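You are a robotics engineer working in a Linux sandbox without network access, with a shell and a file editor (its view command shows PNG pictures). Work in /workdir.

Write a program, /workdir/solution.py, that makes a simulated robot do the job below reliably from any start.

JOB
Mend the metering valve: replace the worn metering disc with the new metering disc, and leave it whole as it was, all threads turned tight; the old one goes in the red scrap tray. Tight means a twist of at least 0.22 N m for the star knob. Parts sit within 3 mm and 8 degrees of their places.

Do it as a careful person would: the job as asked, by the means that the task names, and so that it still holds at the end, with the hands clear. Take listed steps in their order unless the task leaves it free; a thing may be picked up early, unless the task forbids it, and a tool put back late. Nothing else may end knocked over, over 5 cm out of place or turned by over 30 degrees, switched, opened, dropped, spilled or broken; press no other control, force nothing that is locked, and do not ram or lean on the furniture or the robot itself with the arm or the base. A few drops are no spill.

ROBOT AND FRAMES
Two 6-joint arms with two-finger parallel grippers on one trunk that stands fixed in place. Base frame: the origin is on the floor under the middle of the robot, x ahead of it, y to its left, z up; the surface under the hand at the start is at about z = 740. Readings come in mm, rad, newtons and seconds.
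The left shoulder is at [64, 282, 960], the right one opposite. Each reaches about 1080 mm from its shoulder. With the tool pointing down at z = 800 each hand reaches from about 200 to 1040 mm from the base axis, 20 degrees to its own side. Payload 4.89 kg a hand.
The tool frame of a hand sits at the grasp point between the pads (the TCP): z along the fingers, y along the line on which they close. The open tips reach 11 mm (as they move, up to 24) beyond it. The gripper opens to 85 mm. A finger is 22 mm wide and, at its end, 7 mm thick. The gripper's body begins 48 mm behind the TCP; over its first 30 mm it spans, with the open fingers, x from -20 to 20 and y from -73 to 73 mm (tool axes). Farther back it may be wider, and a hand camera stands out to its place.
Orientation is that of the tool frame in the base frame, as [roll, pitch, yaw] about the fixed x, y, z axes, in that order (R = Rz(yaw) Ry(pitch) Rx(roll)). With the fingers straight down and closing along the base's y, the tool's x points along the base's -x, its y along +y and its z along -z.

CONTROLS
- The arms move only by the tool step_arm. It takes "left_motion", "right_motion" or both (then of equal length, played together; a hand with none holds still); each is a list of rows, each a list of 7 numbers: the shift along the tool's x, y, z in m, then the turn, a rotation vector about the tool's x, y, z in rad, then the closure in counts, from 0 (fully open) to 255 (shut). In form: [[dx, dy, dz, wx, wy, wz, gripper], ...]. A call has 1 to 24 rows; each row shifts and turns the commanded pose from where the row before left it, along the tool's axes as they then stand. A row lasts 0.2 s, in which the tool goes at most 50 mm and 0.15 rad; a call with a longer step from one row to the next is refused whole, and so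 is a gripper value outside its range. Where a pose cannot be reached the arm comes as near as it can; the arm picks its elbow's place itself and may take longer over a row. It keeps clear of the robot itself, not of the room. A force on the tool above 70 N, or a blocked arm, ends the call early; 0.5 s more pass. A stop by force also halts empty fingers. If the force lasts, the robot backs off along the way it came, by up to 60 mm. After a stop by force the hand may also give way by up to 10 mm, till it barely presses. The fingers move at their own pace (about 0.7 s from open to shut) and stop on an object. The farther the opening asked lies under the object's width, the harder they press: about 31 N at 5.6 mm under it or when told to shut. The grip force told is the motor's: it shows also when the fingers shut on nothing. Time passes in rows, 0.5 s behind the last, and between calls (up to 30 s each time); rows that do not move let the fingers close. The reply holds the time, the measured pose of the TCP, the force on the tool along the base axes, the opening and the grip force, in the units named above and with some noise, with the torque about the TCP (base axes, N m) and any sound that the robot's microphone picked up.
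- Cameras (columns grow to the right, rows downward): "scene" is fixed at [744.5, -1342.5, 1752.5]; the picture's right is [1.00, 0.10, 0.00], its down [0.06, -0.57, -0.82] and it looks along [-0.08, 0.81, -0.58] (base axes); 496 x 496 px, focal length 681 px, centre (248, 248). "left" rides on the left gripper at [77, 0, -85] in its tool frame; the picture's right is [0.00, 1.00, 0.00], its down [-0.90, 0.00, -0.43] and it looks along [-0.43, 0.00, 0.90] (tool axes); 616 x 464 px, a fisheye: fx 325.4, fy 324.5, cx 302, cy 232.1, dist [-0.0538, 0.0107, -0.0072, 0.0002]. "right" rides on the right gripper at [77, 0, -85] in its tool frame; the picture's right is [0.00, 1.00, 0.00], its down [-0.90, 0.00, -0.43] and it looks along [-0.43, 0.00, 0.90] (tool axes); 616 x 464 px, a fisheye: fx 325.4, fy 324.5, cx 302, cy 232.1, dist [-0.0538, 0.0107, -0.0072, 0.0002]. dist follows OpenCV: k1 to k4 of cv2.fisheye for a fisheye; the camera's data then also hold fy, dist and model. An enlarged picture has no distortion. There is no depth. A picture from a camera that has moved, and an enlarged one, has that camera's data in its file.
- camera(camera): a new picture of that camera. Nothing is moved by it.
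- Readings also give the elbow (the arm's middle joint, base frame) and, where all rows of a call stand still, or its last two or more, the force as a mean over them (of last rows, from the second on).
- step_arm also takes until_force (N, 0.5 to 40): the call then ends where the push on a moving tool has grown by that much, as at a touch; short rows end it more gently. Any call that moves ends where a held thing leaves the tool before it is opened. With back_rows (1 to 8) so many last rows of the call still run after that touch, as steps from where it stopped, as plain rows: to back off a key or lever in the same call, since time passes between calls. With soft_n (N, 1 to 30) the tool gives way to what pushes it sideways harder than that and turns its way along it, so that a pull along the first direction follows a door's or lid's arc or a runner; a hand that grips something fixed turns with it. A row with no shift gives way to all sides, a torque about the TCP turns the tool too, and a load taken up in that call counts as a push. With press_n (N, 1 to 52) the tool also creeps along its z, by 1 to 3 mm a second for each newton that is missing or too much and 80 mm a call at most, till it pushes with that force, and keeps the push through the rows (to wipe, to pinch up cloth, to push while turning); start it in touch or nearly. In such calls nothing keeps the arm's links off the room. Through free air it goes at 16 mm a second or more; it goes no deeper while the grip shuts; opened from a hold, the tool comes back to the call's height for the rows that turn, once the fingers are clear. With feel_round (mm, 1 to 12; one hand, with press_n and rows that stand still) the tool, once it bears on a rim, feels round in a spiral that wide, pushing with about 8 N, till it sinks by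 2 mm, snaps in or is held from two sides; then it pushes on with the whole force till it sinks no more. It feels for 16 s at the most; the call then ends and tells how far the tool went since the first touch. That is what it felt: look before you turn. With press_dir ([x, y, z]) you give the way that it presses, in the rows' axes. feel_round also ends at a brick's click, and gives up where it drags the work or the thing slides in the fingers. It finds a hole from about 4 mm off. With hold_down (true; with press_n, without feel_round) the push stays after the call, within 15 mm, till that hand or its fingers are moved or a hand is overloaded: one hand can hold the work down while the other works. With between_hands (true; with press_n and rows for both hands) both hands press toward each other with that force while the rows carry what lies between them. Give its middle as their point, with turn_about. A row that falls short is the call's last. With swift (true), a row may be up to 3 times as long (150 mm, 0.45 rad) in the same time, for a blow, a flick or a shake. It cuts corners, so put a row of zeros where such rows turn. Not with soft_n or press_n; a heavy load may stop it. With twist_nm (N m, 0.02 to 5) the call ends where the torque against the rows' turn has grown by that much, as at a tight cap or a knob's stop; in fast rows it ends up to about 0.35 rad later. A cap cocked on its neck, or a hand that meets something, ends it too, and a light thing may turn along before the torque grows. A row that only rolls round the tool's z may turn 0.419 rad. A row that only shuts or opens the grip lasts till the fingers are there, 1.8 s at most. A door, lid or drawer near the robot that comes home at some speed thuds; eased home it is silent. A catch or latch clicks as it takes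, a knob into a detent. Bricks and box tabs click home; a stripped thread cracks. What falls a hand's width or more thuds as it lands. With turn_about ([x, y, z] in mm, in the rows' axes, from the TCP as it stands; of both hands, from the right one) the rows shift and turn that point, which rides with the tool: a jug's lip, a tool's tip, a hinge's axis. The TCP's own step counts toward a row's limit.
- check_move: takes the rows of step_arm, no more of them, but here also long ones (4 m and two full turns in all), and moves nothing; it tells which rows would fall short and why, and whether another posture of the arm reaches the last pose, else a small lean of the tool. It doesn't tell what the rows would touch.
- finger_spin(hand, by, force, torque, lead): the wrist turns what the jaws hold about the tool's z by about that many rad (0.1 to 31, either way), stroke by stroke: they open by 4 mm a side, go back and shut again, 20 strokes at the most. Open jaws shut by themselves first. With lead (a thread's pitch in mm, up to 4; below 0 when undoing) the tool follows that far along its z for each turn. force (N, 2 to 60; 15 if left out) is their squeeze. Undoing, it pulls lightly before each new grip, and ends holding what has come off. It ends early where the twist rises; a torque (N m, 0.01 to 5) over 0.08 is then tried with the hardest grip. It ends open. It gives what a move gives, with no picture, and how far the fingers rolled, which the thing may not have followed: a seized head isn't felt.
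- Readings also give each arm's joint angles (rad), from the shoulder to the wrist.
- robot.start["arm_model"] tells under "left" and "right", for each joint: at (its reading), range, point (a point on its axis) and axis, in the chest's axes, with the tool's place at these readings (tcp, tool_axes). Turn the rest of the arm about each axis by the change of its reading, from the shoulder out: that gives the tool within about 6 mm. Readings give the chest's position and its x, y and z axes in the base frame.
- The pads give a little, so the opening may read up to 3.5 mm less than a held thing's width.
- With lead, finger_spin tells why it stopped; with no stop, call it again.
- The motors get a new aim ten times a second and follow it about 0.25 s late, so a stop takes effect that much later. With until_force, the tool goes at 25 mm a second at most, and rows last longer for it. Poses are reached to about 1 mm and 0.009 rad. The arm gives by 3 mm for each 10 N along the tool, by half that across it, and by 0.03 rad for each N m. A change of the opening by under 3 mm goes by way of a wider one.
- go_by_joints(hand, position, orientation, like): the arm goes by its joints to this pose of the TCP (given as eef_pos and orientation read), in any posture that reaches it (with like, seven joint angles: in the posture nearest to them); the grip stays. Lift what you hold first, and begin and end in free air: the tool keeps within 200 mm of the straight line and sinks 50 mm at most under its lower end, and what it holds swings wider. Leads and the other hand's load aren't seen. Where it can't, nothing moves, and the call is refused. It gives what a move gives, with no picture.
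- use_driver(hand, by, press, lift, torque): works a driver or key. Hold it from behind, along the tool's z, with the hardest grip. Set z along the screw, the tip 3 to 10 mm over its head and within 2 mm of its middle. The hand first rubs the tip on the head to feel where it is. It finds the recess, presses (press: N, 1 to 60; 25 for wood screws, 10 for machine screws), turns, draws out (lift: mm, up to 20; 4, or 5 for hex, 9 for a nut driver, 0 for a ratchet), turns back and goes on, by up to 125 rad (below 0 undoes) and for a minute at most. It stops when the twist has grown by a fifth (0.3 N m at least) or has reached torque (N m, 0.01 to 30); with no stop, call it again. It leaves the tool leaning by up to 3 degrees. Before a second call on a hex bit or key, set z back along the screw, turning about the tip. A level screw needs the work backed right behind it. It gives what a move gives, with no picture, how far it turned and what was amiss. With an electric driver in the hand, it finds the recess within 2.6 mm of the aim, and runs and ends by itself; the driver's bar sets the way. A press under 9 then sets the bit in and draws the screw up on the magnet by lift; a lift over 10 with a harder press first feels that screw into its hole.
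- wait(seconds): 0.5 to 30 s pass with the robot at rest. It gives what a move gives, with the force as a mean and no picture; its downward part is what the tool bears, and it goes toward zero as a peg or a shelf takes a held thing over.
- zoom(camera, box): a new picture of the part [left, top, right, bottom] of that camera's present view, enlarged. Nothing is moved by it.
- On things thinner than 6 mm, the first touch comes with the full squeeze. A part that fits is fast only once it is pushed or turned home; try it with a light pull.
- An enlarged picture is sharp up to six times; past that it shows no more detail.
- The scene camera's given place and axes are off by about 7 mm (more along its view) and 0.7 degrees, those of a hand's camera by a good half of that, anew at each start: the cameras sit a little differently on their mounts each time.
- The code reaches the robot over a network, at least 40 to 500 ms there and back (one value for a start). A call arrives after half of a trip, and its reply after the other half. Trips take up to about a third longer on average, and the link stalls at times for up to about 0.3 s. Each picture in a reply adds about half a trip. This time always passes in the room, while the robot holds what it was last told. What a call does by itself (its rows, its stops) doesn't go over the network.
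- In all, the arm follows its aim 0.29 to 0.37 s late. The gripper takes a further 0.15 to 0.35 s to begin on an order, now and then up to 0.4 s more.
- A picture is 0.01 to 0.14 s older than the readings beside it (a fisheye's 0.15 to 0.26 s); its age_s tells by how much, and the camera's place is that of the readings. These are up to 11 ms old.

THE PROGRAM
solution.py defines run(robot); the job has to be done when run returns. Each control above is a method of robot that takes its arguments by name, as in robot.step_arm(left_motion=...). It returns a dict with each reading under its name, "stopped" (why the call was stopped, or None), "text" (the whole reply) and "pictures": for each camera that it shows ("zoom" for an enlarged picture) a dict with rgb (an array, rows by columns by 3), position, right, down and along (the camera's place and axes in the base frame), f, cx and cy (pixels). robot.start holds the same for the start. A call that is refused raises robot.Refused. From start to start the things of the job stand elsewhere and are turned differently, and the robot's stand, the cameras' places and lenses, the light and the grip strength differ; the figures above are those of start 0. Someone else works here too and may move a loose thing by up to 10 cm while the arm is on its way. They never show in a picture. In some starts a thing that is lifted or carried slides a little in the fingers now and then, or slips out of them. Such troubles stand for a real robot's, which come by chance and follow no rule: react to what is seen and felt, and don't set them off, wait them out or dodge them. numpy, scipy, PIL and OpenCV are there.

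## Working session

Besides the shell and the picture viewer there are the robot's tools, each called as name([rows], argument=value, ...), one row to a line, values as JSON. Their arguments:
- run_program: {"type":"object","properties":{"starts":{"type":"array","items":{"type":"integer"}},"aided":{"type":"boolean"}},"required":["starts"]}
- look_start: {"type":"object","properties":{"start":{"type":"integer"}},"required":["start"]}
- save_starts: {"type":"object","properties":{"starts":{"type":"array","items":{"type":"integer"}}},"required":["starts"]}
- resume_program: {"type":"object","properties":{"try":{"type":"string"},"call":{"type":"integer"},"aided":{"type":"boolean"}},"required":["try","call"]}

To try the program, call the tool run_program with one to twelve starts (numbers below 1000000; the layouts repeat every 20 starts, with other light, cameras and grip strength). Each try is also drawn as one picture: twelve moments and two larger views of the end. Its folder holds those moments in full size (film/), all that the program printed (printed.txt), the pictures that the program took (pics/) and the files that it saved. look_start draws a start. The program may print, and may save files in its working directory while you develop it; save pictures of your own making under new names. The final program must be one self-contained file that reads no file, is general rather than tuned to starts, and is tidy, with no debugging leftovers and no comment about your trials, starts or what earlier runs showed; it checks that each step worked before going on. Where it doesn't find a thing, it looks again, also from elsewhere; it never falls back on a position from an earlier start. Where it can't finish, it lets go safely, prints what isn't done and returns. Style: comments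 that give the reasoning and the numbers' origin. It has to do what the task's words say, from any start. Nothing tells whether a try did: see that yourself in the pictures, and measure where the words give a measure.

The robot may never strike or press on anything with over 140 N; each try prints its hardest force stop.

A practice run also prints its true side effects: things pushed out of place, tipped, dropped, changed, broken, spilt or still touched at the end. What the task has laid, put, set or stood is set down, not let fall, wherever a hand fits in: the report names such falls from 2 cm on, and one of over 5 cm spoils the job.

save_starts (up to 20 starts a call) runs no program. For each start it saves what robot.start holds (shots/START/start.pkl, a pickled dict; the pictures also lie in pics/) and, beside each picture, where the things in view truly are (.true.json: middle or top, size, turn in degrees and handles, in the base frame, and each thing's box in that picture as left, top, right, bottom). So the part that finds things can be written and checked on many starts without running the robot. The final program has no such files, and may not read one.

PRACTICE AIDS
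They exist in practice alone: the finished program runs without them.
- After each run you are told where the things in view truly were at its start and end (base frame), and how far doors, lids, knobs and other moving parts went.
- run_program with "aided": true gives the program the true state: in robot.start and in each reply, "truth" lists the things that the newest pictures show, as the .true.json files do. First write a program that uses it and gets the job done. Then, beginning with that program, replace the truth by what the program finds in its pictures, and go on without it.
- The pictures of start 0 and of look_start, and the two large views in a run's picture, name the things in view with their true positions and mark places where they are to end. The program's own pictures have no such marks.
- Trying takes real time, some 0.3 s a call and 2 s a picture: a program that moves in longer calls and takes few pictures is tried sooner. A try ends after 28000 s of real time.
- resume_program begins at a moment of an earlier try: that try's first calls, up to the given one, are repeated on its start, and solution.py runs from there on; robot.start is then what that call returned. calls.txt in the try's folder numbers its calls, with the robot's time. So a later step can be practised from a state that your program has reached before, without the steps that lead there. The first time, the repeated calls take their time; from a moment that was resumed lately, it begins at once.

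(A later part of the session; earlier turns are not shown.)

run_program(starts=[9,10,11,13,16,17,19,2], aided=true)

```text
start 9: the program ran to its end; ended at 1150 s after 549 calls; force stops 0; side effects: none; picture: runs/017_start9/film.png
truly, at the start (base frame, mm): new metering disc middle [409.0, 118.0, 756.0], turned 139.0 degrees; valve cover middle [606.0, 83.0, 804.0], turned -45.0 degrees; star knob middle [601.0, 78.0, 827.0], turned -45.0 degrees; scrap top [720.0, -70.0, 744.0], turned -41.0 degrees; valve leaflet middle [757.0, 328.0, 873.0], turned -34.0 degrees; red scrap tray middle [720.0, -70.0, 751.0], turned -41.0 degrees
truly, at the end (base frame, mm): new metering disc middle [601.0, 78.0, 792.0], turned -88.0 degrees; valve cover middle [606.0, 83.0, 804.0], turned -45.0 degrees; star knob middle [601.0, 78.0, 827.0], turned -166.0 degrees; worn metering disc middle [725.0, -74.0, 760.0], turned -60.0 degrees; scrap top [724.0, -74.0, 744.0], turned -40.0 degrees
truly, parts that move: door lever turns from 0 (shut) to 40 (open) degrees: -0 at the start, -0 to -0 on the way, -0 at the end; brown mailer left inner wall turns from 90 (shut) to 0 (open) degrees: 0 at the start, 0 to 0 on the way, 0 at the end; brown mailer left wall top turns from 90 (shut) to 0 (open) degrees: 0 at the start, 0 to 0 on the way, 0 at the end
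[74] The star knob slipped out of the fingers; trying again.
[122] The valve cover slipped out of the fingers; trying again.
[141] The valve cover slipped out of the fingers; trying again.
[186] The worn metering disc slipped out of the fingers; trying again.
[212] The worn metering disc slipped out of the fingers; trying again.
[259] The worn metering disc slipped out of the fingers; trying again.
[314] The new metering disc slipped out of the fingers; trying again.
[333] The new metering disc slipped out of the fingers; trying again.
[396] The valve cover slipped out of the fingers; trying again.
[441] The star knob slipped out of the fingers; trying again.
[547] The new disc is in, the valve is closed and the worn disc is in the scrap tray.
calls 549 sim 1150s real 1275s

start 10: the program ran to its end; ended at 1013 s after 476 calls; force stops 0; side effects: none; picture: runs/017_start10/film.png
truly, at the start (base frame, mm): new metering disc middle [613.0, 182.0, 756.0], turned 111.0 degrees; valve cover middle [488.0, 30.0, 804.0], turned -90.0 degrees; star knob middle [480.0, 30.0, 827.0], turned -90.0 degrees; scrap top [400.0, -172.0, 744.0], turned -94.0 degrees; valve leaflet middle [694.0, -100.0, 873.0], turned -93.0 degrees; address label middle [531.0, -460.0, 815.0], turned -90.0 degrees; label feeder middle [576.0, -460.0, 777.0], turned -90.0 degrees; door lever middle [972.0, 561.0, 1021.0], turned to -0.0 degrees (shut 0.0, open 40.0); red scrap tray middle [400.0, -172.0, 751.0], turned -94.0 degrees
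truly, at the end (base frame, mm): valve cover middle [488.0, 30.0, 804.0], turned -90.0 degrees; star knob middle [480.0, 30.0, 827.0], turned -145.0 degrees; worn metering disc middle [399.0, -175.0, 760.0], turned -80.0 degrees; scrap top [400.0, -172.0, 744.0], turned -94.0 degrees; address label middle [531.0, -460.0, 815.0], turned -90.0 degrees; brown mailer left inner wall middle [390.0, -561.0, 741.0], turned to 0.0 degrees (shut 90.0, open 0.0); brown mailer left wall top middle [390.0, -595.0, 741.0], turned to 0.0 degrees (shut 90.0, open 0.0); brown mailer left outer wall middle [390.0, -630.0, 741.0], turned to -0.0 degrees (shut 90.0, open 0.0); brown mailer left back ear middle [477.0, -640.0, 741.0], turned to 0.0 degrees (shut 90.0, open 0.0); label feeder middle [576.0, -460.0, 777.0], turned -90.0 degrees; brown mailer left front ear middle [303.0, -640.0, 741.0], turned to -0.0 degrees (shut 90.0, open 0.0); brown mailer left lid wing middle [565.0, -650.0, 741.0], turned to 0.0 degrees (shut 90.0, open 0.0); brown mailer middle [390.0, -750.0, 741.0], turned -90.0 degrees; brown mailer back wall middle [478.0, -750.0, 741.0], turned to -0.0 degrees (shut 90.0, open 0.0); brown mailer front wall middle [302.0, -750.0, 741.0], turned to 0.0 degrees (shut 90.0, open 0.0); brown mailer lid middle [564.0, -750.0, 741.0], turned to -0.0 degrees (shut 90.0, open 0.0)
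truly, parts that move: door lever turns from 0 (shut) to 40 (open) degrees: -0 at the start, -0 to -0 on the way, -0 at the end; brown mailer left inner wall turns from 90 (shut) to 0 (open) degrees: 0 at the start, 0 to 0 on the way, 0 at the end; brown mailer left wall top turns from 90 (shut) to 0 (open) degrees: 0 at the start, 0 to 0 on the way, 0 at the end; brown mailer left outer wall turns from 90 (shut) to 0 (open) degrees: -0 at the start, -0 to -0 on the way, -0 at the end; brown mailer left back ear turns from 90 (shut) to 0 (open) degrees: 0 at the start, 0 to 0 on the way, 0 at the end; brown mailer left front ear turns from 90 (shut) to 0 (open) degrees: -0 at the start, -0 to -0 on the way, -0 at the end; brown mailer left lid wing turns from 90 (shut) to 0 (open) degrees: 0 at the start, 0 to 0 on the way, 0 at the end; brown mailer back wall turns from 90 (shut) to 0 (open) degrees: -0 at the start, -0 to -0 on the way, -0 at the end
[73] The star knob slipped out of the fingers; trying again.
[116] The valve cover slipped out of the fingers; trying again.
[165] The worn metering disc slipped out of the fingers; trying again.
[242] The new metering disc slipped out of the fingers; trying again.
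[309] The valve cover slipped out of the fingers; trying again.
[367] The star knob is no longer where it was; trying again.
[387] The star knob slipped out of the fingers; trying again.
[474] The new disc is in, the valve is closed and the worn disc is in the scrap tray.
calls 476 sim 1013s real 1181s

start 11: the program ran to its end; ended at 1826 s after 724 calls; force stops 0; side effects: mv knob on the floor; picture: runs/017_start11/film.png
truly, at the start (base frame, mm): new metering disc middle [585.0, 250.0, 756.0], turned 130.0 degrees; valve cover middle [606.0, 83.0, 804.0], turned -45.0 degrees; star knob middle [601.0, 78.0, 827.0], turned -45.0 degrees; scrap top [749.0, 1.0, 744.0], turned -16.0 degrees; valve leaflet middle [771.0, 299.0, 873.0], turned -51.0 degrees; red scrap tray middle [749.0, 1.0, 751.0], turned -16.0 degrees
truly, at the end (base frame, mm): new metering disc middle [601.0, 77.0, 792.0], turned 136.0 degrees; valve cover middle [607.0, 83.0, 804.0], turned -45.0 degrees; star knob middle [121.0, -812.0, 10.0], turned 176.0 degrees; worn metering disc middle [752.0, -1.0, 760.0], turned -44.0 degrees; scrap top [750.0, 0.0, 744.0], turned -16.0 degrees; door lever middle [573.0, 801.0, 1021.0], turned to -0.0 degrees (shut 0.0, open 40.0)
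truly, parts that move: door lever turns from 0 (shut) to 40 (open) degrees: -0 at the start, -0 to -0 on the way, -0 at the end
[73] The star knob slipped out of the fingers; trying again.
[100] The valve cover slipped out of the fingers; trying again.
[126] The valve cover slipped out of the fingers; trying again.
[175] The worn metering disc slipped out of the fingers; trying again.
[230] The new metering disc slipped out of the fingers; trying again.
[247] The new metering disc slipped out of the fingers; trying again.
[301] The valve cover slipped out of the fingers; trying again.
[347] The star knob slipped out of the fingers; trying again.
[386] The star knob is no longer where it was; trying again.
[424] The star knob is no longer where it was; trying again.
[462] The star knob is no longer where it was; trying again.
[500] The star knob is no longer where it was; trying again.
[538] The star knob is no longer where it was; trying again.
[556] The star knob is no longer where it was; trying again.
[594] The star knob is no longer where it was; trying again.
[632] The star knob is no longer where it was; trying again.
[666] The star knob is no longer where it was; trying again.
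[704] The star knob is no longer where it was; trying again.
[722] The star knob is no longer where it was; trying again.
[722] Giving up: 12 attempts did not bring the star knob to its place. Not done: turn the star knob tight
calls 724 sim 1826s real 2653s

start 13: the program ran to its end; ended at 901 s after 418 calls; force stops 0; side effects: none; picture: runs/017_start13/film.png
truly, at the start (base frame, mm): new metering disc middle [450.0, 170.0, 756.0], turned -132.0 degrees; valve cover middle [606.0, 83.0, 804.0], turned -45.0 degrees; star knob middle [601.0, 78.0, 827.0], turned -45.0 degrees; scrap top [750.0, -58.0, 744.0], turned -73.0 degrees; valve leaflet middle [753.0, 260.0, 873.0], turned -52.0 degrees; red scrap tray middle [750.0, -58.0, 751.0], turned -73.0 degrees; address label middle [983.0, -233.0, 815.0], turned -45.0 degrees; door lever middle [573.0, 801.0, 1021.0], turned to -0.0 degrees (shut 0.0, open 40.0)
truly, at the end (base frame, mm): new metering disc middle [601.0, 78.0, 792.0], turned -136.0 degrees; valve cover middle [606.0, 83.0, 804.0], turned -45.0 degrees; star knob middle [601.0, 78.0, 827.0], turned -157.0 degrees; worn metering disc middle [752.0, -59.0, 760.0], turned -45.0 degrees; scrap top [750.0, -58.0, 744.0], turned -73.0 degrees; door lever middle [573.0, 801.0, 1021.0], turned to -0.0 degrees (shut 0.0, open 40.0)
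truly, parts that move: door lever turns from 0 (shut) to 40 (open) degrees: -0 at the start, -0 to -0 on the way, -0 at the end; brown mailer left inner wall turns from 90 (shut) to 0 (open) degrees: 0 at the start, 0 to 0 on the way, 0 at the end; brown mailer left wall top turns from 90 (shut) to 0 (open) degrees: 0 at the start, 0 to 0 on the way, 0 at the end
[73] The star knob slipped out of the fingers; trying again.
[137] The valve cover slipped out of the fingers; trying again.
[185] The worn metering disc slipped out of the fingers; trying again.
[240] The new metering disc slipped out of the fingers; trying again.
[271] The new metering disc is no longer where it was; trying again.
[297] The valve cover slipped out of the fingers; trying again.
[343] The star knob slipped out of the fingers; trying again.
[416] The new disc is in, the valve is closed and the worn disc is in the scrap tray.
calls 418 sim 901s real 1059s

start 16: the program ran to its end; ended at 503 s after 246 calls; force stops 0; side effects: none; picture: runs/017_start16/film.png
truly, at the start (base frame, mm): new metering disc middle [310.0, 180.0, 756.0], turned -62.0 degrees; valve cover middle [438.0, -20.0, 804.0], turned -90.0 degrees; star knob middle [430.0, -20.0, 827.0], turned -90.0 degrees; scrap top [369.0, -221.0, 744.0], turned -93.0 degrees; valve leaflet middle [737.0, 30.0, 873.0], turned -85.0 degrees; address label middle [481.0, -510.0, 815.0], turned -90.0 degrees; door lever middle [922.0, 511.0, 1021.0], turned to -0.0 degrees (shut 0.0, open 40.0); label feeder middle [526.0, -510.0, 777.0], turned -90.0 degrees; red scrap tray middle [369.0, -221.0, 751.0], turned -93.0 degrees
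truly, at the end (base frame, mm): new metering disc middle [310.0, 180.0, 756.0], turned -62.0 degrees; valve cover middle [437.0, -20.0, 804.0], turned -90.0 degrees; star knob middle [428.0, -22.0, 840.0], turned 7.0 degrees; scrap top [369.0, -221.0, 744.0], turned -93.0 degrees; address label middle [481.0, -510.0, 815.0], turned -90.0 degrees; label feeder middle [526.0, -510.0, 777.0], turned -90.0 degrees; brown mailer left inner wall middle [340.0, -611.0, 741.0], turned to 0.0 degrees (shut 90.0, open 0.0); brown mailer left wall top middle [340.0, -645.0, 741.0], turned to 0.0 degrees (shut 90.0, open 0.0); brown mailer left back ear middle [427.0, -690.0, 741.0], turned to 0.0 degrees (shut 90.0, open 0.0); brown mailer left outer wall middle [340.0, -680.0, 741.0], turned to -0.0 degrees (shut 90.0, open 0.0); brown mailer left lid wing middle [515.0, -700.0, 741.0], turned to 0.0 degrees (shut 90.0, open 0.0); brown mailer left front ear middle [253.0, -690.0, 741.0], turned to -0.0 degrees (shut 90.0, open 0.0); brown mailer back wall middle [428.0, -800.0, 741.0], turned to -0.0 degrees (shut 90.0, open 0.0); brown mailer middle [340.0, -800.0, 741.0], turned -90.0 degrees; brown mailer lid middle [514.0, -800.0, 741.0], turned to -0.0 degrees (shut 90.0, open 0.0)
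truly, parts that move: door lever turns from 0 (shut) to 40 (open) degrees: -0 at the start, -0 to -0 on the way, -0 at the end; brown mailer left inner wall turns from 90 (shut) to 0 (open) degrees: 0 at the start, 0 to 0 on the way, 0 at the end; brown mailer left wall top turns from 90 (shut) to 0 (open) degrees: 0 at the start, 0 to 0 on the way, 0 at the end; brown mailer left back ear turns from 90 (shut) to 0 (open) degrees: 0 at the start, 0 to 0 on the way, 0 at the end; brown mailer left outer wall turns from 90 (shut) to 0 (open) degrees: -0 at the start, -0 to -0 on the way, -0 at the end; brown mailer left lid wing turns from 90 (shut) to 0 (open) degrees: 0 at the start, 0 to 0 on the way, 0 at the end; brown mailer back wall turns from 90 (shut) to 0 (open) degrees: -0 at the start, -0 to -0 on the way, -0 at the end; brown mailer lid turns from 90 (shut) to 0 (open) degrees: -0 at the start, -0 to -0 on the way, -0 at the end
[74] The star knob slipped out of the fingers; trying again.
[93] The star knob is no longer where it was; trying again.
[108] The star knob is no longer where it was; trying again.
[123] The star knob is no longer where it was; trying again.
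[138] The star knob is no longer where it was; trying again.
[153] The star knob is no longer where it was; trying again.
[168] The star knob is no longer where it was; trying again.
[183] The star knob is no longer where it was; trying again.
[198] The star knob is no longer where it was; trying again.
[213] The star knob is no longer where it was; trying again.
[228] The star knob is no longer where it was; trying again.
[243] The star knob is no longer where it was; trying again.
[243] Giving up: 12 attempts did not bring the star knob to its place. Not done: take the star knob off; take the cover off; put the worn disc in the scrap tray; put the new disc in; put the cover on; turn the star knob tight
calls 246 sim 503s real 733s

start 17: the program ran to its end; ended at 1007 s after 342 calls; force stops 0; side effects: none; picture: runs/017_start17/film.png
truly, at the start (base frame, mm): new metering disc middle [468.0, 162.0, 756.0], turned 13.0 degrees; valve cover middle [438.0, -20.0, 804.0], turned -90.0 degrees; star knob middle [430.0, -20.0, 827.0], turned -90.0 degrees; scrap top [461.0, -192.0, 744.0], turned -75.0 degrees; valve leaflet middle [669.0, -20.0, 873.0], turned -89.0 degrees; red scrap tray middle [461.0, -192.0, 751.0], turned -75.0 degrees; address label middle [481.0, -510.0, 815.0], turned -90.0 degrees; door lever middle [922.0, 511.0, 1021.0], turned to -0.0 degrees (shut 0.0, open 40.0)
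truly, at the end (base frame, mm): new metering disc middle [468.0, 162.0, 756.0], turned 13.0 degrees; valve cover middle [268.0, -92.0, 752.0], turned 54.0 degrees; star knob middle [343.0, 145.0, 750.0], turned -157.0 degrees; worn metering disc middle [432.0, -41.0, 808.0], turned 5.0 degrees; scrap top [461.0, -192.0, 744.0], turned -75.0 degrees; address label middle [481.0, -510.0, 815.0], turned -90.0 degrees; label feeder middle [526.0, -510.0, 777.0], turned -90.0 degrees; brown mailer left inner wall middle [340.0, -611.0, 741.0], turned to 0.0 degrees (shut 90.0, open 0.0); brown mailer left wall top middle [340.0, -645.0, 741.0], turned to 0.0 degrees (shut 90.0, open 0.0); brown mailer left back ear middle [427.0, -690.0, 741.0], turned to 0.0 degrees (shut 90.0, open 0.0); brown mailer left outer wall middle [340.0, -680.0, 741.0], turned to -0.0 degrees (shut 90.0, open 0.0); brown mailer left lid wing middle [515.0, -700.0, 741.0], turned to 0.0 degrees (shut 90.0, open 0.0); brown mailer left front ear middle [253.0, -690.0, 741.0], turned to -0.0 degrees (shut 90.0, open 0.0); brown mailer back wall middle [428.0, -800.0, 741.0], turned to -0.0 degrees (shut 90.0, open 0.0); brown mailer middle [340.0, -800.0, 741.0], turned -90.0 degrees; brown mailer lid middle [514.0, -800.0, 741.0], turned to -0.0 degrees (shut 90.0, open 0.0)
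truly, parts that move: door lever turns from 0 (shut) to 40 (open) degrees: -0 at the start, -0 to -0 on the way, -0 at the end; brown mailer left inner wall turns from 90 (shut) to 0 (open) degrees: 0 at the start, 0 to 0 on the way, 0 at the end; brown mailer left wall top turns from 90 (shut) to 0 (open) degrees: 0 at the start, 0 to 0 on the way, 0 at the end; brown mailer left back ear turns from 90 (shut) to 0 (open) degrees: 0 at the start, 0 to 0 on the way, 0 at the end; brown mailer left outer wall turns from 90 (shut) to 0 (open) degrees: -0 at the start, -0 to -0 on the way, -0 at the end; brown mailer left lid wing turns from 90 (shut) to 0 (open) degrees: 0 at the start, 0 to 0 on the way, 0 at the end; brown mailer back wall turns from 90 (shut) to 0 (open) degrees: -0 at the start, -0 to -0 on the way, -0 at the end; brown mailer lid turns from 90 (shut) to 0 (open) degrees: -0 at the start, -0 to -0 on the way, -0 at the end
[74] The star knob slipped out of the fingers; trying again.
[101] The valve cover slipped out of the fingers; trying again.
[155] The worn metering disc slipped out of the fingers; trying again.
[177] The worn metering disc is no longer where it was; trying again.
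[187] The worn metering disc is no longer where it was; trying again.
[207] The worn metering disc is no longer where it was; trying again.
[233] The worn metering disc is no longer where it was; trying again.
[243] The worn metering disc is no longer where it was; trying again.
[253] The worn metering disc is no longer where it was; trying again.
[274] The worn metering disc is no longer where it was; trying again.
[294] The worn metering disc is no longer where it was; trying again.
[320] The worn metering disc is no longer where it was; trying again.
[330] The worn metering disc is no longer where it was; trying again.
[340] The worn metering disc is no longer where it was; trying again.
[340] Giving up: 12 attempts did not bring the worn metering disc to its place. Not done: put the worn disc in the scrap tray; put the new disc in; put the cover on; turn the star knob tight
calls 342 sim 1007s real 1424s

start 19: the program ran to its end; ended at 1042 s after 513 calls; force stops 0; side effects: none; picture: runs/017_start19/film.png
truly, at the start (base frame, mm): new metering disc middle [426.0, 194.0, 756.0], turned -117.0 degrees; valve cover middle [606.0, 12.0, 804.0], turned -45.0 degrees; star knob middle [601.0, 7.0, 827.0], turned -45.0 degrees; scrap top [743.0, -101.0, 744.0], turned -52.0 degrees; red scrap tray middle [743.0, -101.0, 751.0], turned -52.0 degrees; valve leaflet middle [777.0, 176.0, 873.0], turned -48.0 degrees
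truly, at the end (base frame, mm): new metering disc middle [601.0, 7.0, 792.0], turned -44.0 degrees; valve cover middle [606.0, 12.0, 804.0], turned -45.0 degrees; star knob middle [601.0, 7.0, 827.0], turned 142.0 degrees; worn metering disc middle [749.0, -106.0, 760.0], turned 178.0 degrees; scrap top [748.0, -106.0, 744.0], turned -52.0 degrees; door lever middle [573.0, 731.0, 1021.0], turned to -0.0 degrees (shut 0.0, open 40.0); door middle [369.0, 935.0, 999.0], turned to 0.0 degrees (shut 0.0, open 100.0)
truly, parts that move: door lever turns from 0 (shut) to 40 (open) degrees: -0 at the start, -0 to -0 on the way, -0 at the end; door turns from 0 (shut) to 100 (open) degrees: 0 at the start, 0 to 0 on the way, 0 at the end; brown mailer left inner wall turns from 90 (shut) to 0 (open) degrees: 0 at the start, 0 to 0 on the way, 0 at the end
[73] The star knob slipped out of the fingers; trying again.
[137] The valve cover slipped out of the fingers; trying again.
[166] The worn metering disc slipped out of the fingers; trying again.
[192] The worn metering disc slipped out of the fingers; trying again.
[241] The worn metering disc slipped out of the fingers; trying again.
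[266] The worn metering disc slipped out of the fingers; trying again.
[321] The new metering disc slipped out of the fingers; trying again.
[384] The valve cover slipped out of the fingers; trying again.
[420] The star knob is no longer where it was; trying again.
[439] The star knob slipped out of the fingers; trying again.
[511] The new disc is in, the valve is closed and the worn disc is in the scrap tray.
calls 513 sim 1042s real 1215s

start 2: the program ran to its end; ended at 1086 s after 456 calls; force stops 0; side effects: none; picture: runs/017_start2/film.png
truly, at the start (base frame, mm): new metering disc middle [475.0, 144.0, 756.0], turned 0.0 degrees; valve cover middle [606.0, 12.0, 804.0], turned -45.0 degrees; star knob middle [601.0, 7.0, 827.0], turned -45.0 degrees; scrap top [728.0, -130.0, 744.0], turned -61.0 degrees; valve leaflet middle [818.0, 147.0, 873.0], turned -53.0 degrees; red scrap tray middle [728.0, -130.0, 751.0], turned -61.0 degrees
truly, at the end (base frame, mm): new metering disc middle [601.0, 7.0, 792.0], turned -2.0 degrees; valve cover middle [606.0, 12.0, 804.0], turned -45.0 degrees; star knob middle [601.0, 7.0, 827.0], turned 79.0 degrees; worn metering disc middle [729.0, -131.0, 760.0], turned -112.0 degrees; scrap top [728.0, -130.0, 744.0], turned -61.0 degrees; door lever middle [573.0, 731.0, 1021.0], turned to -0.0 degrees (shut 0.0, open 40.0); door middle [369.0, 935.0, 999.0], turned to 0.0 degrees (shut 0.0, open 100.0)
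truly, parts that move: door lever turns from 0 (shut) to 40 (open) degrees: -0 at the start, -0 to -0 on the way, -0 at the end; door turns from 0 (shut) to 100 (open) degrees: 0 at the start, 0 to 0 on the way, 0 at the end; brown mailer left inner wall turns from 90 (shut) to 0 (open) degrees: 0 at the start, 0 to 0 on the way, 0 at the end; brown mailer left wall top turns from 90 (shut) to 0 (open) degrees: 0 at the start, 0 to 0 on the way, 0 at the end; brown mailer left outer wall turns from 90 (shut) to 0 (open) degrees: -0 at the start, -0 to -0 on the way, -0 at the end
[73] The star knob slipped out of the fingers; trying again.
[100] The valve cover slipped out of the fingers; trying again.
[148] The worn metering disc slipped out of the fingers; trying again.
[217] The new metering disc is no longer where it was; trying again.
[236] The new metering disc slipped out of the fingers; trying again.
[282] The valve cover slipped out of the fingers; trying again.
[328] The star knob slipped out of the fingers; trying again.
[454] The new disc is in, the valve is closed and the worn disc is in the scrap tray.
calls 456 sim 1086s real 1208s
```

```bash
cd /workdir && grep -v "^\[.*\]     [lr] " runs/017_start16/log.txt | cut -c1-220 | sed -n '/FORCED/,$p' | head -60; echo; grep -v "^\[.*\]     [lr] " runs/017_start17/log.txt | cut -c1-220 | awk '/FORCED DROP worn/{f=1} f' | head -60
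```

```text
[ 72  158.1] FORCED DROP star knob row 0 of 12
[ 74  163.8] PRINT The star knob slipped out of the fingers; trying again.
[ 74  163.8] > get_clear
[ 74  163.8] > let_go
[ 75  165.9] > find star knob
[ 75  165.9] > search star knob
[ 79  174.1]  fit_leaflet fit023 leaflet 0.75 [641.8,19.8,741.9] tilt 0.9 yaw 5.8 mid [642.6,17.9,873.8] 1.3s  | true c [737.0, 30.0, 873.0] z [740.0, 1005.0] tilt 0 yaw -85.0
[ 79  174.1]  fit_standing fit024 star knob 0.19 [200.6,317.4,740.4] tilt 0.0 yaw 46.5 mid [200.6,317.4,750.9] 0.3s  | true c [428.0, -22.0, 840.0] z [822.0, 858.0] tilt 17 yaw 7.0
[ 79  174.1]  fit_standing fit025 star knob 0.22 [170.7,-371.0,740.4] tilt 0.0 yaw -8.8 mid [170.7,-371.0,750.9] 0.2s  | true c [428.0, -22.0, 840.0] z [822.0, 858.0] tilt 17 yaw 7.0
[ 79  174.1]  fit_standing fit026 star knob 0.10 [556.1,-441.6,740.4] tilt 0.0 yaw 2.2 mid [556.1,-441.6,750.9] 0.2s  | true c [428.0, -22.0, 840.0] z [822.0, 858.0] tilt 17 yaw 7.0
[ 79  174.1]  fit_standing fit027 star knob 0.17 [480.3,-440.2,740.4] tilt 0.0 yaw 17.9 mid [480.3,-440.2,750.9] 0.3s  | true c [428.0, -22.0, 840.0] z [822.0, 858.0] tilt 17 yaw 7.0
[ 79  174.1]  fit_standing fit028 star knob 0.30 [597.6,-502.9,740.4] tilt 0.0 yaw 1.3 mid [597.6,-502.9,750.9] 0.3s  | true c [428.0, -22.0, 840.0] z [822.0, 858.0] tilt 17 yaw 7.0
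[ 79  174.1]  fit_standing fit029 star knob 0.11 [246.9,467.0,740.4] tilt 0.0 yaw 31.7 mid [246.9,467.0,750.9] 0.2s  | true c [428.0, -22.0, 840.0] z [822.0, 858.0] tilt 17 yaw 7.0
[ 79  174.1]  fit_standing fit030 star knob 0.09 [215.2,-465.5,740.4] tilt 0.0 yaw -5.5 mid [215.2,-465.5,750.9] 0.2s  | true c [428.0, -22.0, 840.0] z [822.0, 858.0] tilt 17 yaw 7.0
[ 79  174.1]  fit_standing fit031 star knob 0.00 [182.9,403.7,740.4] tilt 0.0 yaw 34.2 mid [182.9,403.7,750.9] 0.2s  | true c [428.0, -22.0, 840.0] z [822.0, 858.0] tilt 17 yaw 7.0
[ 80  174.1]   fit_lying  star knob 0.40 [605.1,-505.3,745.4] tilt 35.0 yaw -62.8 mid [605.1,-511.4,754.0] 1.4s  | true c [428.0, -22.0, 840.0] z [822.0, 858.0] tilt 17 yaw 7.0
[ 80  174.1]  fit_loose fit032 star knob 0.40 [605.1,-505.3,745.4] tilt 35.0 yaw -62.8 mid [605.1,-511.4,754.0] 1.6s  | true c [428.0, -22.0, 840.0] z [822.0, 858.0] tilt 17 yaw 7.0
[ 81  174.1]   fit_lying  star knob 0.26 [515.7,-40.0,765.6] tilt 118.9 yaw -95.3 mid [507.3,-36.3,760.5] 2.5s  | true c [428.0, -22.0, 840.0] z [822.0, 858.0] tilt 17 yaw 7.0
[ 81  174.1]  fit_loose fit033 star knob 0.26 [515.7,-40.0,765.6] tilt 118.9 yaw -95.3 mid [507.3,-36.3,760.5] 2.6s  | true c [428.0, -22.0, 840.0] z [822.0, 858.0] tilt 17 yaw 7.0
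[ 82  174.1]   fit_lying  star knob 0.41 [193.0,-417.7,755.9] tilt 71.3 yaw -159.8 mid [183.0,-417.7,759.3] 1.4s  | true c [428.0, -22.0, 840.0] z [822.0, 858.0] tilt 17 yaw 7.0
[ 82  174.1]  fit_loose fit034 star knob 0.41 [193.0,-417.7,755.9] tilt 71.3 yaw -159.8 mid [183.0,-417.7,759.3] 1.5s  | true c [428.0, -22.0, 840.0] z [822.0, 858.0] tilt 17 yaw 7.0
[ 83  174.1]   fit_lying  star knob 0.29 [205.1,325.6,766.1] tilt 132.4 yaw 104.5 mid [204.8,317.8,759.1] 1.3s  | true c [428.0, -22.0, 840.0] z [822.0, 858.0] tilt 17 yaw 7.0
[ 83  174.1]  fit_loose fit035 star knob 0.29 [205.1,325.6,766.1] tilt 132.4 yaw 104.5 mid [204.8,317.8,759.1] 1.4s  | true c [428.0, -22.0, 840.0] z [822.0, 858.0] tilt 17 yaw 7.0
[ 84  174.1]   fit_on_stud  star knob 0.48 [430.9,-20.5,823.8] tilt 0.1 yaw 65.4 mid [430.9,-20.5,834.3] 0.2s  | true c [428.0, -22.0, 840.0] z [822.0, 858.0] tilt 17 yaw 7.0
[ 84  174.1]   fit_lying  star knob 0.98 [430.0,-18.7,832.5] tilt 17.7 yaw -111.0 mid [428.0,-21.2,842.5] 6.2s  | true c [428.0, -22.0, 840.0] z [822.0, 858.0] tilt 17 yaw 7.0
[ 84  174.1]  fit_loose fit036 star knob 0.98 [430.0,-18.7,832.5] tilt 17.7 yaw -111.0 mid [428.0,-21.2,842.5] 6.7s  | true c [428.0, -22.0, 840.0] z [822.0, 858.0] tilt 17 yaw 7.0
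[ 90  197.6]   fit_on_stud  star knob 0.37 [431.0,-20.9,825.6] tilt 0.4 yaw 2.7 mid [431.0,-21.0,836.1] 0.2s  | true c [428.0, -22.0, 840.0] z [822.0, 858.0] tilt 17 yaw 7.0
[ 90  197.6]   fit_lying  star knob 0.93 [430.9,-19.7,831.4] tilt 15.9 yaw 127.9 mid [428.9,-21.8,841.5] 2.9s  | true c [428.0, -22.0, 840.0] z [822.0, 858.0] tilt 17 yaw 7.0
[ 90  197.6]  fit_loose fit037 star knob 0.93 [430.9,-19.7,831.4] tilt 15.9 yaw 127.9 mid [428.9,-21.8,841.5] 3.4s  | true c [428.0, -22.0, 840.0] z [822.0, 858.0] tilt 17 yaw 7.0
[ 90  197.6] > grip star knob
[ 93  204.0]  best_fit fit038 star knob 0.25 [430.5,-21.1,831.2] tilt 0.3 yaw 128.1 mid [430.5,-21.1,841.7] 0.0s  | true c [428.0, -22.0, 840.0] z [822.0, 858.0] tilt 17 yaw 7.0
[ 93  204.0] PRINT The star knob is no longer where it was; trying again.
[ 93  204.0] > get_clear
[ 93  204.0] > let_go
[ 94  206.6] > find star knob
[ 94  206.6] > search star knob
[ 97  210.0]  fit_leaflet fit039 leaflet 0.70 [640.0,23.6,743.5] tilt 0.1 yaw 4.8 mid [639.9,23.4,875.4] 1.0s  | true c [737.0, 30.0, 873.0] z [740.0, 1005.0] tilt 0 yaw -85.0
[ 97  210.0]  fit_standing fit040 star knob 0.14 [177.1,-372.5,740.4] tilt 0.0 yaw -8.2 mid [177.1,-372.5,750.9] 0.1s  | true c [428.0, -22.0, 840.0] z [822.0, 858.0] tilt 17 yaw 7.0
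[ 97  210.0]  fit_standing fit041 star knob 0.09 [531.9,-441.7,740.4] tilt 0.0 yaw -0.2 mid [531.9,-441.7,750.9] 0.1s  | true c [428.0, -22.0, 840.0] z [822.0, 858.0] tilt 17 yaw 7.0
[ 97  210.0]  fit_standing fit042 star knob 0.20 [203.8,316.1,740.4] tilt 0.0 yaw 41.3 mid [203.8,316.1,750.9] 0.2s  | true c [428.0, -22.0, 840.0] z [822.0, 858.0] tilt 17 yaw 7.0
[ 97  210.0]  fit_standing fit043 star knob 0.33 [598.0,-504.4,740.4] tilt 0.0 yaw 2.6 mid [598.0,-504.4,750.9] 0.2s  | true c [428.0, -22.0, 840.0] z [822.0, 858.0] tilt 17 yaw 7.0
[ 97  210.0]  fit_standing fit044 star knob 0.31 [449.7,-482.1,740.4] tilt 0.0 yaw 45.0 mid [449.7,-482.1,750.9] 0.1s  | true c [428.0, -22.0, 840.0] z [822.0, 858.0] tilt 17 yaw 7.0
[ 97  210.0]  fit_standing fit045 star knob 0.00 [170.9,-444.3,740.4] tilt 0.0 yaw 22.8 mid [170.9,-444.3,750.9] 0.1s  | true c [428.0, -22.0, 840.0] z [822.0, 858.0] tilt 17 yaw 7.0
[ 97  210.0]  fit_standing fit046 star knob 0.13 [253.4,477.5,740.4] tilt 0.0 yaw -6.4 mid [253.4,477.5,750.9] 0.1s  | true c [428.0, -22.0, 840.0] z [822.0, 858.0] tilt 17 yaw 7.0
[ 97  210.0]  fit_standing fit047 star knob 0.13 [215.7,-477.1,740.4] tilt 0.0 yaw -3.2 mid [215.7,-477.1,750.9] 0.1s  | true c [428.0, -22.0, 840.0] z [822.0, 858.0] tilt 17 yaw 7.0
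[ 98  210.0]   fit_lying  star knob 0.40 [605.2,-505.8,746.3] tilt 34.5 yaw -63.0 mid [605.2,-511.8,754.9] 1.6s  | true c [428.0, -22.0, 840.0] z [822.0, 858.0] tilt 17 yaw 7.0
[ 98  210.0]  fit_loose fit048 star knob 0.40 [605.2,-505.8,746.3] tilt 34.5 yaw -63.0 mid [605.2,-511.8,754.9] 1.8s  | true c [428.0, -22.0, 840.0] z [822.0, 858.0] tilt 17 yaw 7.0
[ 99  210.0]   fit_on_stud  star knob 0.41 [430.9,-20.4,825.8] tilt 0.0 yaw 5.5 mid [430.9,-20.4,836.3] 0.1s  | true c [428.0, -22.0, 840.0] z [822.0, 858.0] tilt 17 yaw 7.0
[ 99  210.0]   fit_lying  star knob 1.00 [430.0,-19.4,834.0] tilt 17.8 yaw -111.3 mid [427.5,-21.4,844.0] 2.4s  | true c [428.0, -22.0, 840.0] z [822.0, 858.0] tilt 17 yaw 7.0
[ 99  210.0]  fit_loose fit049 star knob 1.00 [430.0,-19.4,834.0] tilt 17.8 yaw -111.3 mid [427.5,-21.4,844.0] 2.7s  | true c [428.0, -22.0, 840.0] z [822.0, 858.0] tilt 17 yaw 7.0
[105  224.5]   fit_on_stud  star knob 0.40 [431.2,-20.8,823.2] tilt 0.4 yaw 6.6 mid [431.3,-20.9,833.7] 0.2s  | true c [428.0, -22.0, 840.0] z [822.0, 858.0] tilt 17 yaw 7.0
[105  224.5]   fit_lying  star knob 0.95 [431.8,-20.8,830.8] tilt 15.6 yaw -173.3 mid [429.4,-22.3,840.9] 2.9s  | true c [428.0, -22.0, 840.0] z [822.0, 858.0] tilt 17 yaw 7.0
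[105  224.5]  fit_loose fit050 star knob 0.95 [431.8,-20.8,830.8] tilt 15.6 yaw -173.3 mid [429.4,-22.3,840.9] 3.4s  | true c [428.0, -22.0, 840.0] z [822.0, 858.0] tilt 17 yaw 7.0
[105  224.5] > grip star knob
[108  231.2]  best_fit fit051 star knob 0.26 [430.4,-21.1,830.6] tilt 0.3 yaw -173.1 mid [430.4,-21.1,841.1] 0.1s  | true c [428.0, -22.0, 840.0] z [822.0, 858.0] tilt 17 yaw 7.0
[108  231.2] PRINT The star knob is no longer where it was; trying again.
[108  231.2] > get_clear
[108  231.2] > let_go
[109  233.8] > find star knob
[109  233.8] > search star knob

[153  395.0] FORCED DROP worn metering disc row 1 of 14
[155  401.4] PRINT The worn metering disc slipped out of the fingers; trying again.
[155  401.4] > get_clear
[155  401.4] > let_go
[156  403.8] > find worn metering disc
[156  403.8] > search worn metering disc
[159  409.4]  fit_leaflet fit047 leaflet 0.79 [572.4,-24.9,742.9] tilt 0.7 yaw 1.6 mid [572.3,-26.4,874.8] 1.1s  | true c [669.0, -20.0, 873.0] z [740.0, 1005.0] tilt 0 yaw -89.0
[160  409.4]   fit_lying  worn metering disc 0.00 [449.6,-256.5,757.9] tilt 128.1 yaw -130.9 mid [446.4,-244.3,748.0] 4.4s  | true c [432.0, -41.0, 808.0] z [777.0, 839.0] tilt 90 yaw 5.0
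[160  409.4]  fit_loose fit048 worn metering disc 0.00 [449.6,-256.5,757.9] tilt 128.1 yaw -130.9 mid [446.4,-244.3,748.0] 4.9s  | true c [432.0, -41.0, 808.0] z [777.0, 839.0] tilt 90 yaw 5.0
[161  409.4]   fit_on_stud  worn metering disc 0.18 [430.9,-20.6,783.8] tilt 0.2 yaw 29.1 mid [431.0,-20.5,799.8] 0.1s  | true c [432.0, -41.0, 808.0] z [777.0, 839.0] tilt 90 yaw 5.0
[161  409.4]   fit_lying  worn metering disc 0.58 [415.7,-21.3,833.0] tilt 146.4 yaw -179.2 mid [423.7,-17.4,819.7] 8.4s  | true c [432.0, -41.0, 808.0] z [777.0, 839.0] tilt 90 yaw 5.0
[161  409.4]  fit_loose fit049 worn metering disc 0.58 [415.7,-21.3,833.0] tilt 146.4 yaw -179.2 mid [423.7,-17.4,819.7] 8.9s  | true c [432.0, -41.0, 808.0] z [777.0, 839.0] tilt 90 yaw 5.0
[164  428.7]  fit_leaflet fit050 leaflet 0.73 [574.9,-22.2,740.9] tilt 0.4 yaw 0.4 mid [575.2,-21.2,872.8] 1.2s  | true c [669.0, -20.0, 873.0] z [740.0, 1005.0] tilt 0 yaw -89.0
[165  428.7]   fit_lying  worn metering disc 0.08 [516.3,-178.3,769.9] tilt 117.3 yaw 8.6 mid [502.2,-180.2,762.6] 10.6s  | true c [432.0, -41.0, 808.0] z [777.0, 839.0] tilt 90 yaw 5.0
[165  428.7]  fit_loose fit051 worn metering disc 0.08 [516.3,-178.3,769.9] tilt 117.3 yaw 8.6 mid [502.2,-180.2,762.6] 11.6s  | true c [432.0, -41.0, 808.0] z [777.0, 839.0] tilt 90 yaw 5.0
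[166  428.7]   fit_on_stud  worn metering disc 0.15 [430.9,-20.7,774.4] tilt 0.1 yaw 11.4 mid [430.9,-20.7,790.4] 0.2s  | true c [432.0, -41.0, 808.0] z [777.0, 839.0] tilt 90 yaw 5.0
[166  428.7]   fit_lying  worn metering disc 0.33 [414.3,-15.0,824.3] tilt 156.6 yaw 140.4 mid [419.9,-12.0,809.6] 16.0s  | true c [432.0, -41.0, 808.0] z [777.0, 839.0] tilt 90 yaw 5.0
[166  428.7]  fit_loose fit052 worn metering disc 0.33 [414.3,-15.0,824.3] tilt 156.6 yaw 140.4 mid [419.9,-12.0,809.6] 16.5s  | true c [432.0, -41.0, 808.0] z [777.0, 839.0] tilt 90 yaw 5.0
[169  451.1]  fit_leaflet fit053 leaflet 0.76 [572.6,-23.6,743.4] tilt 0.8 yaw 1.4 mid [573.7,-25.1,875.3] 1.8s  | true c [669.0, -20.0, 873.0] z [740.0, 1005.0] tilt 0 yaw -89.0
[170  451.1]   fit_lying  worn metering disc 0.02 [482.5,-154.8,776.0] tilt 155.3 yaw -97.3 mid [485.1,-148.6,761.4] 7.4s  | true c [432.0, -41.0, 808.0] z [777.0, 839.0] tilt 90 yaw 5.0
[170  451.1]  fit_loose fit054 worn metering disc 0.02 [482.5,-154.8,776.0] tilt 155.3 yaw -97.3 mid [485.1,-148.6,761.4] 7.7s  | true c [432.0, -41.0, 808.0] z [777.0, 839.0] tilt 90 yaw 5.0
[171  451.1]   fit_on_stud  worn metering disc 0.35 [430.6,-20.6,787.9] tilt 0.2 yaw 4.9 mid [430.6,-20.6,803.9] 0.5s  | true c [432.0, -41.0, 808.0] z [777.0, 839.0] tilt 90 yaw 5.0
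[171  451.1]   fit_lying  worn metering disc 0.70 [419.5,-29.6,855.1] tilt 162.0 yaw 37.3 mid [417.6,-34.2,839.9] 10.3s  | true c [432.0, -41.0, 808.0] z [777.0, 839.0] tilt 90 yaw 5.0
[171  451.1]  fit_loose fit055 worn metering disc 0.70 [419.5,-29.6,855.1] tilt 162.0 yaw 37.3 mid [417.6,-34.2,839.9] 11.7s  | true c [432.0, -41.0, 808.0] z [777.0, 839.0] tilt 90 yaw 5.0
[177  475.1]   fit_on_stud  worn metering disc 0.27 [430.7,-20.6,784.3] tilt 0.2 yaw 15.5 mid [430.6,-20.6,800.3] 0.4s  | true c [432.0, -41.0, 808.0] z [777.0, 839.0] tilt 90 yaw 5.0
[177  475.1]   fit_lying  worn metering disc 0.40 [412.0,-19.3,826.6] tilt 150.2 yaw 136.7 mid [419.3,-22.6,812.8] 6.5s  | true c [432.0, -41.0, 808.0] z [777.0, 839.0] tilt 90 yaw 5.0
[177  475.1]  fit_loose fit056 worn metering disc 0.40 [412.0,-19.3,826.6] tilt 150.2 yaw 136.7 mid [419.3,-22.6,812.8] 7.4s  | true c [432.0, -41.0, 808.0] z [777.0, 839.0] tilt 90 yaw 5.0
[177  475.1] PRINT The worn metering disc is no longer where it was; trying again.
[177  475.1] > get_clear
[177  475.1] > find worn metering disc
[177  475.1] > search worn metering disc
[180  484.7]  fit_leaflet fit057 leaflet 0.76 [571.2,-25.6,744.1] tilt 0.4 yaw 1.5 mid [571.4,-26.5,876.0] 1.5s  | true c [669.0, -20.0, 873.0] z [740.0, 1005.0] tilt 0 yaw -89.0
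[181  484.7]   fit_on_stud  worn metering disc 0.20 [430.9,-20.6,784.0] tilt 0.2 yaw 31.1 mid [430.9,-20.6,800.0] 0.2s  | true c [432.0, -41.0, 808.0] z [777.0, 839.0] tilt 90 yaw 5.0
[181  484.7]   fit_lying  worn metering disc 0.71 [420.7,-23.8,826.3] tilt 92.4 yaw 7.3 mid [421.5,-39.7,825.6] 4.1s  | true c [432.0, -41.0, 808.0] z [777.0, 839.0] tilt 90 yaw 5.0
[181  484.7]  fit_loose fit058 worn metering disc 0.71 [420.7,-23.8,826.3] tilt 92.4 yaw 7.3 mid [421.5,-39.7,825.6] 4.5s  | true c [432.0, -41.0, 808.0] z [777.0, 839.0] tilt 90 yaw 5.0
[187  499.4]   fit_on_stud  worn metering disc 0.28 [430.8,-20.7,784.1] tilt 0.2 yaw 2.9 mid [430.8,-20.8,800.1] 0.5s  | true c [432.0, -41.0, 808.0] z [777.0, 839.0] tilt 90 yaw 5.0
[187  499.4]   fit_lying  worn metering disc 0.39 [423.6,-27.6,823.1] tilt 157.0 yaw 112.7 mid [429.7,-28.5,808.3] 4.9s  | true c [432.0, -41.0, 808.0] z [777.0, 839.0] tilt 90 yaw 5.0
[187  499.4]  fit_loose fit059 worn metering disc 0.39 [423.6,-27.6,823.1] tilt 157.0 yaw 112.7 mid [429.7,-28.5,808.3] 5.8s  | true c [432.0, -41.0, 808.0] z [777.0, 839.0] tilt 90 yaw 5.0
[187  499.4] PRINT The worn metering disc is no longer where it was; trying again.
[187  499.4] > get_clear
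[187  499.4] > find worn metering disc
[187  499.4] > search worn metering disc
[190  507.6]  fit_leaflet fit060 leaflet 0.82 [572.4,-25.1,742.7] tilt 0.7 yaw 1.6 mid [572.3,-26.6,874.6] 2.5s  | true c [669.0, -20.0, 873.0] z [740.0, 1005.0] tilt 0 yaw -89.0
[191  507.6]   fit_on_stud  worn metering disc 0.22 [430.9,-20.7,784.2] tilt 0.2 yaw 32.8 mid [430.9,-20.7,800.2] 0.2s  | true c [432.0, -41.0, 808.0] z [777.0, 839.0] tilt 90 yaw 5.0
[191  507.6]   fit_lying  worn metering disc 0.53 [426.4,-25.3,816.6] tilt 90.2 yaw 4.9 mid [427.5,-41.3,816.6] 5.4s  | true c [432.0, -41.0, 808.0] z [777.0, 839.0] tilt 90 yaw 5.0
[191  507.6]  fit_loose fit061 worn metering disc 0.53 [426.4,-25.3,816.6] tilt 90.2 yaw 4.9 mid [427.5,-41.3,816.6] 5.8s  | true c [432.0, -41.0, 808.0] z [777.0, 839.0] tilt 90 yaw 5.0
[192  507.6]   fit_on_stud  worn metering disc 0.19 [430.9,-20.5,783.5] tilt 0.3 yaw 31.9 mid [431.0,-20.5,799.5] 0.2s  | true c [432.0, -41.0, 808.0] z [777.0, 839.0] tilt 90 yaw 5.0
[192  507.6]   fit_lying  worn metering disc 0.54 [413.3,-22.3,837.2] tilt 139.8 yaw 179.2 mid [422.8,-18.2,825.0] 8.8s  | true c [432.0, -41.0, 808.0] z [777.0, 839.0] tilt 90 yaw 5.0
[192  507.6]  fit_loose fit062 worn metering disc 0.54 [413.3,-22.3,837.2] tilt 139.8 yaw 179.2 mid [422.8,-18.2,825.0] 9.4s  | true c [432.0, -41.0, 808.0] z [777.0, 839.0] tilt 90 yaw 5.0
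[195  529.0]  fit_leaflet fit063 leaflet 0.77 [573.1,-24.4,743.6] tilt 0.5 yaw 1.4 mid [573.5,-25.6,875.5] 1.4s  | true c [669.0, -20.0, 873.0] z [740.0, 1005.0] tilt 0 yaw -89.0
[196  529.0]   fit_on_stud  worn metering disc 0.14 [430.9,-20.7,774.5] tilt 0.1 yaw 15.2 mid [430.9,-20.6,790.5] 0.3s  | true c [432.0, -41.0, 808.0] z [777.0, 839.0] tilt 90 yaw 5.0
[196  529.0]   fit_lying  worn metering disc 0.32 [415.4,-14.9,821.7] tilt 162.2 yaw 164.1 mid [419.9,-13.1,806.4] 5.6s  | true c [432.0, -41.0, 808.0] z [777.0, 839.0] tilt 90 yaw 5.0
[196  529.0]  fit_loose fit064 worn metering disc 0.32 [415.4,-14.9,821.7] tilt 162.2 yaw 164.1 mid [419.9,-13.1,806.4] 6.2s  | true c [432.0, -41.0, 808.0] z [777.0, 839.0] tilt 90 yaw 5.0
[197  529.0]   fit_on_stud  worn metering disc 0.15 [430.9,-20.7,774.6] tilt 0.0 yaw 19.0 mid [430.9,-20.7,790.6] 0.1s  | true c [432.0, -41.0, 808.0] z [777.0, 839.0] tilt 90 yaw 5.0
[197  529.0]   fit_lying  worn metering disc 0.36 [417.8,-15.2,823.2] tilt 152.1 yaw -48.4 mid [411.4,-11.3,809.1] 8.7s  | true c [432.0, -41.0, 808.0] z [777.0, 839.0] tilt 90 yaw 5.0
[197  529.0]  fit_loose fit065 worn metering disc 0.36 [417.8,-15.2,823.2] tilt 152.1 yaw -48.4 mid [411.4,-11.3,809.1] 9.2s  | true c [432.0, -41.0, 808.0] z [777.0, 839.0] tilt 90 yaw 5.0
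[200  551.9]  fit_leaflet fit066 leaflet 0.76 [572.4,-23.6,743.6] tilt 0.8 yaw 1.4 mid [573.5,-25.1,875.5] 3.6s  | true c [669.0, -20.0, 873.0] z [740.0, 1005.0] tilt 0 yaw -89.0
[201  551.9]   fit_on_stud  worn metering disc 0.34 [430.8,-20.7,787.2] tilt 0.1 yaw 5.2 mid [430.8,-20.7,803.2] 0.3s  | true c [432.0, -41.0, 808.0] z [777.0, 839.0] tilt 90 yaw 5.0
[201  551.9]   fit_lying  worn metering disc 0.78 [427.1,-26.4,820.7] tilt 91.1 yaw 5.5 mid [428.5,-42.4,820.4] 5.5s  | true c [432.0, -41.0, 808.0] z [777.0, 839.0] tilt 90 yaw 5.0
[201  551.9]  fit_loose fit067 worn metering disc 0.78 [427.1,-26.4,820.7] tilt 91.1 yaw 5.5 mid [428.5,-42.4,820.4] 6.4s  | true c [432.0, -41.0, 808.0] z [777.0, 839.0] tilt 90 yaw 5.0
```

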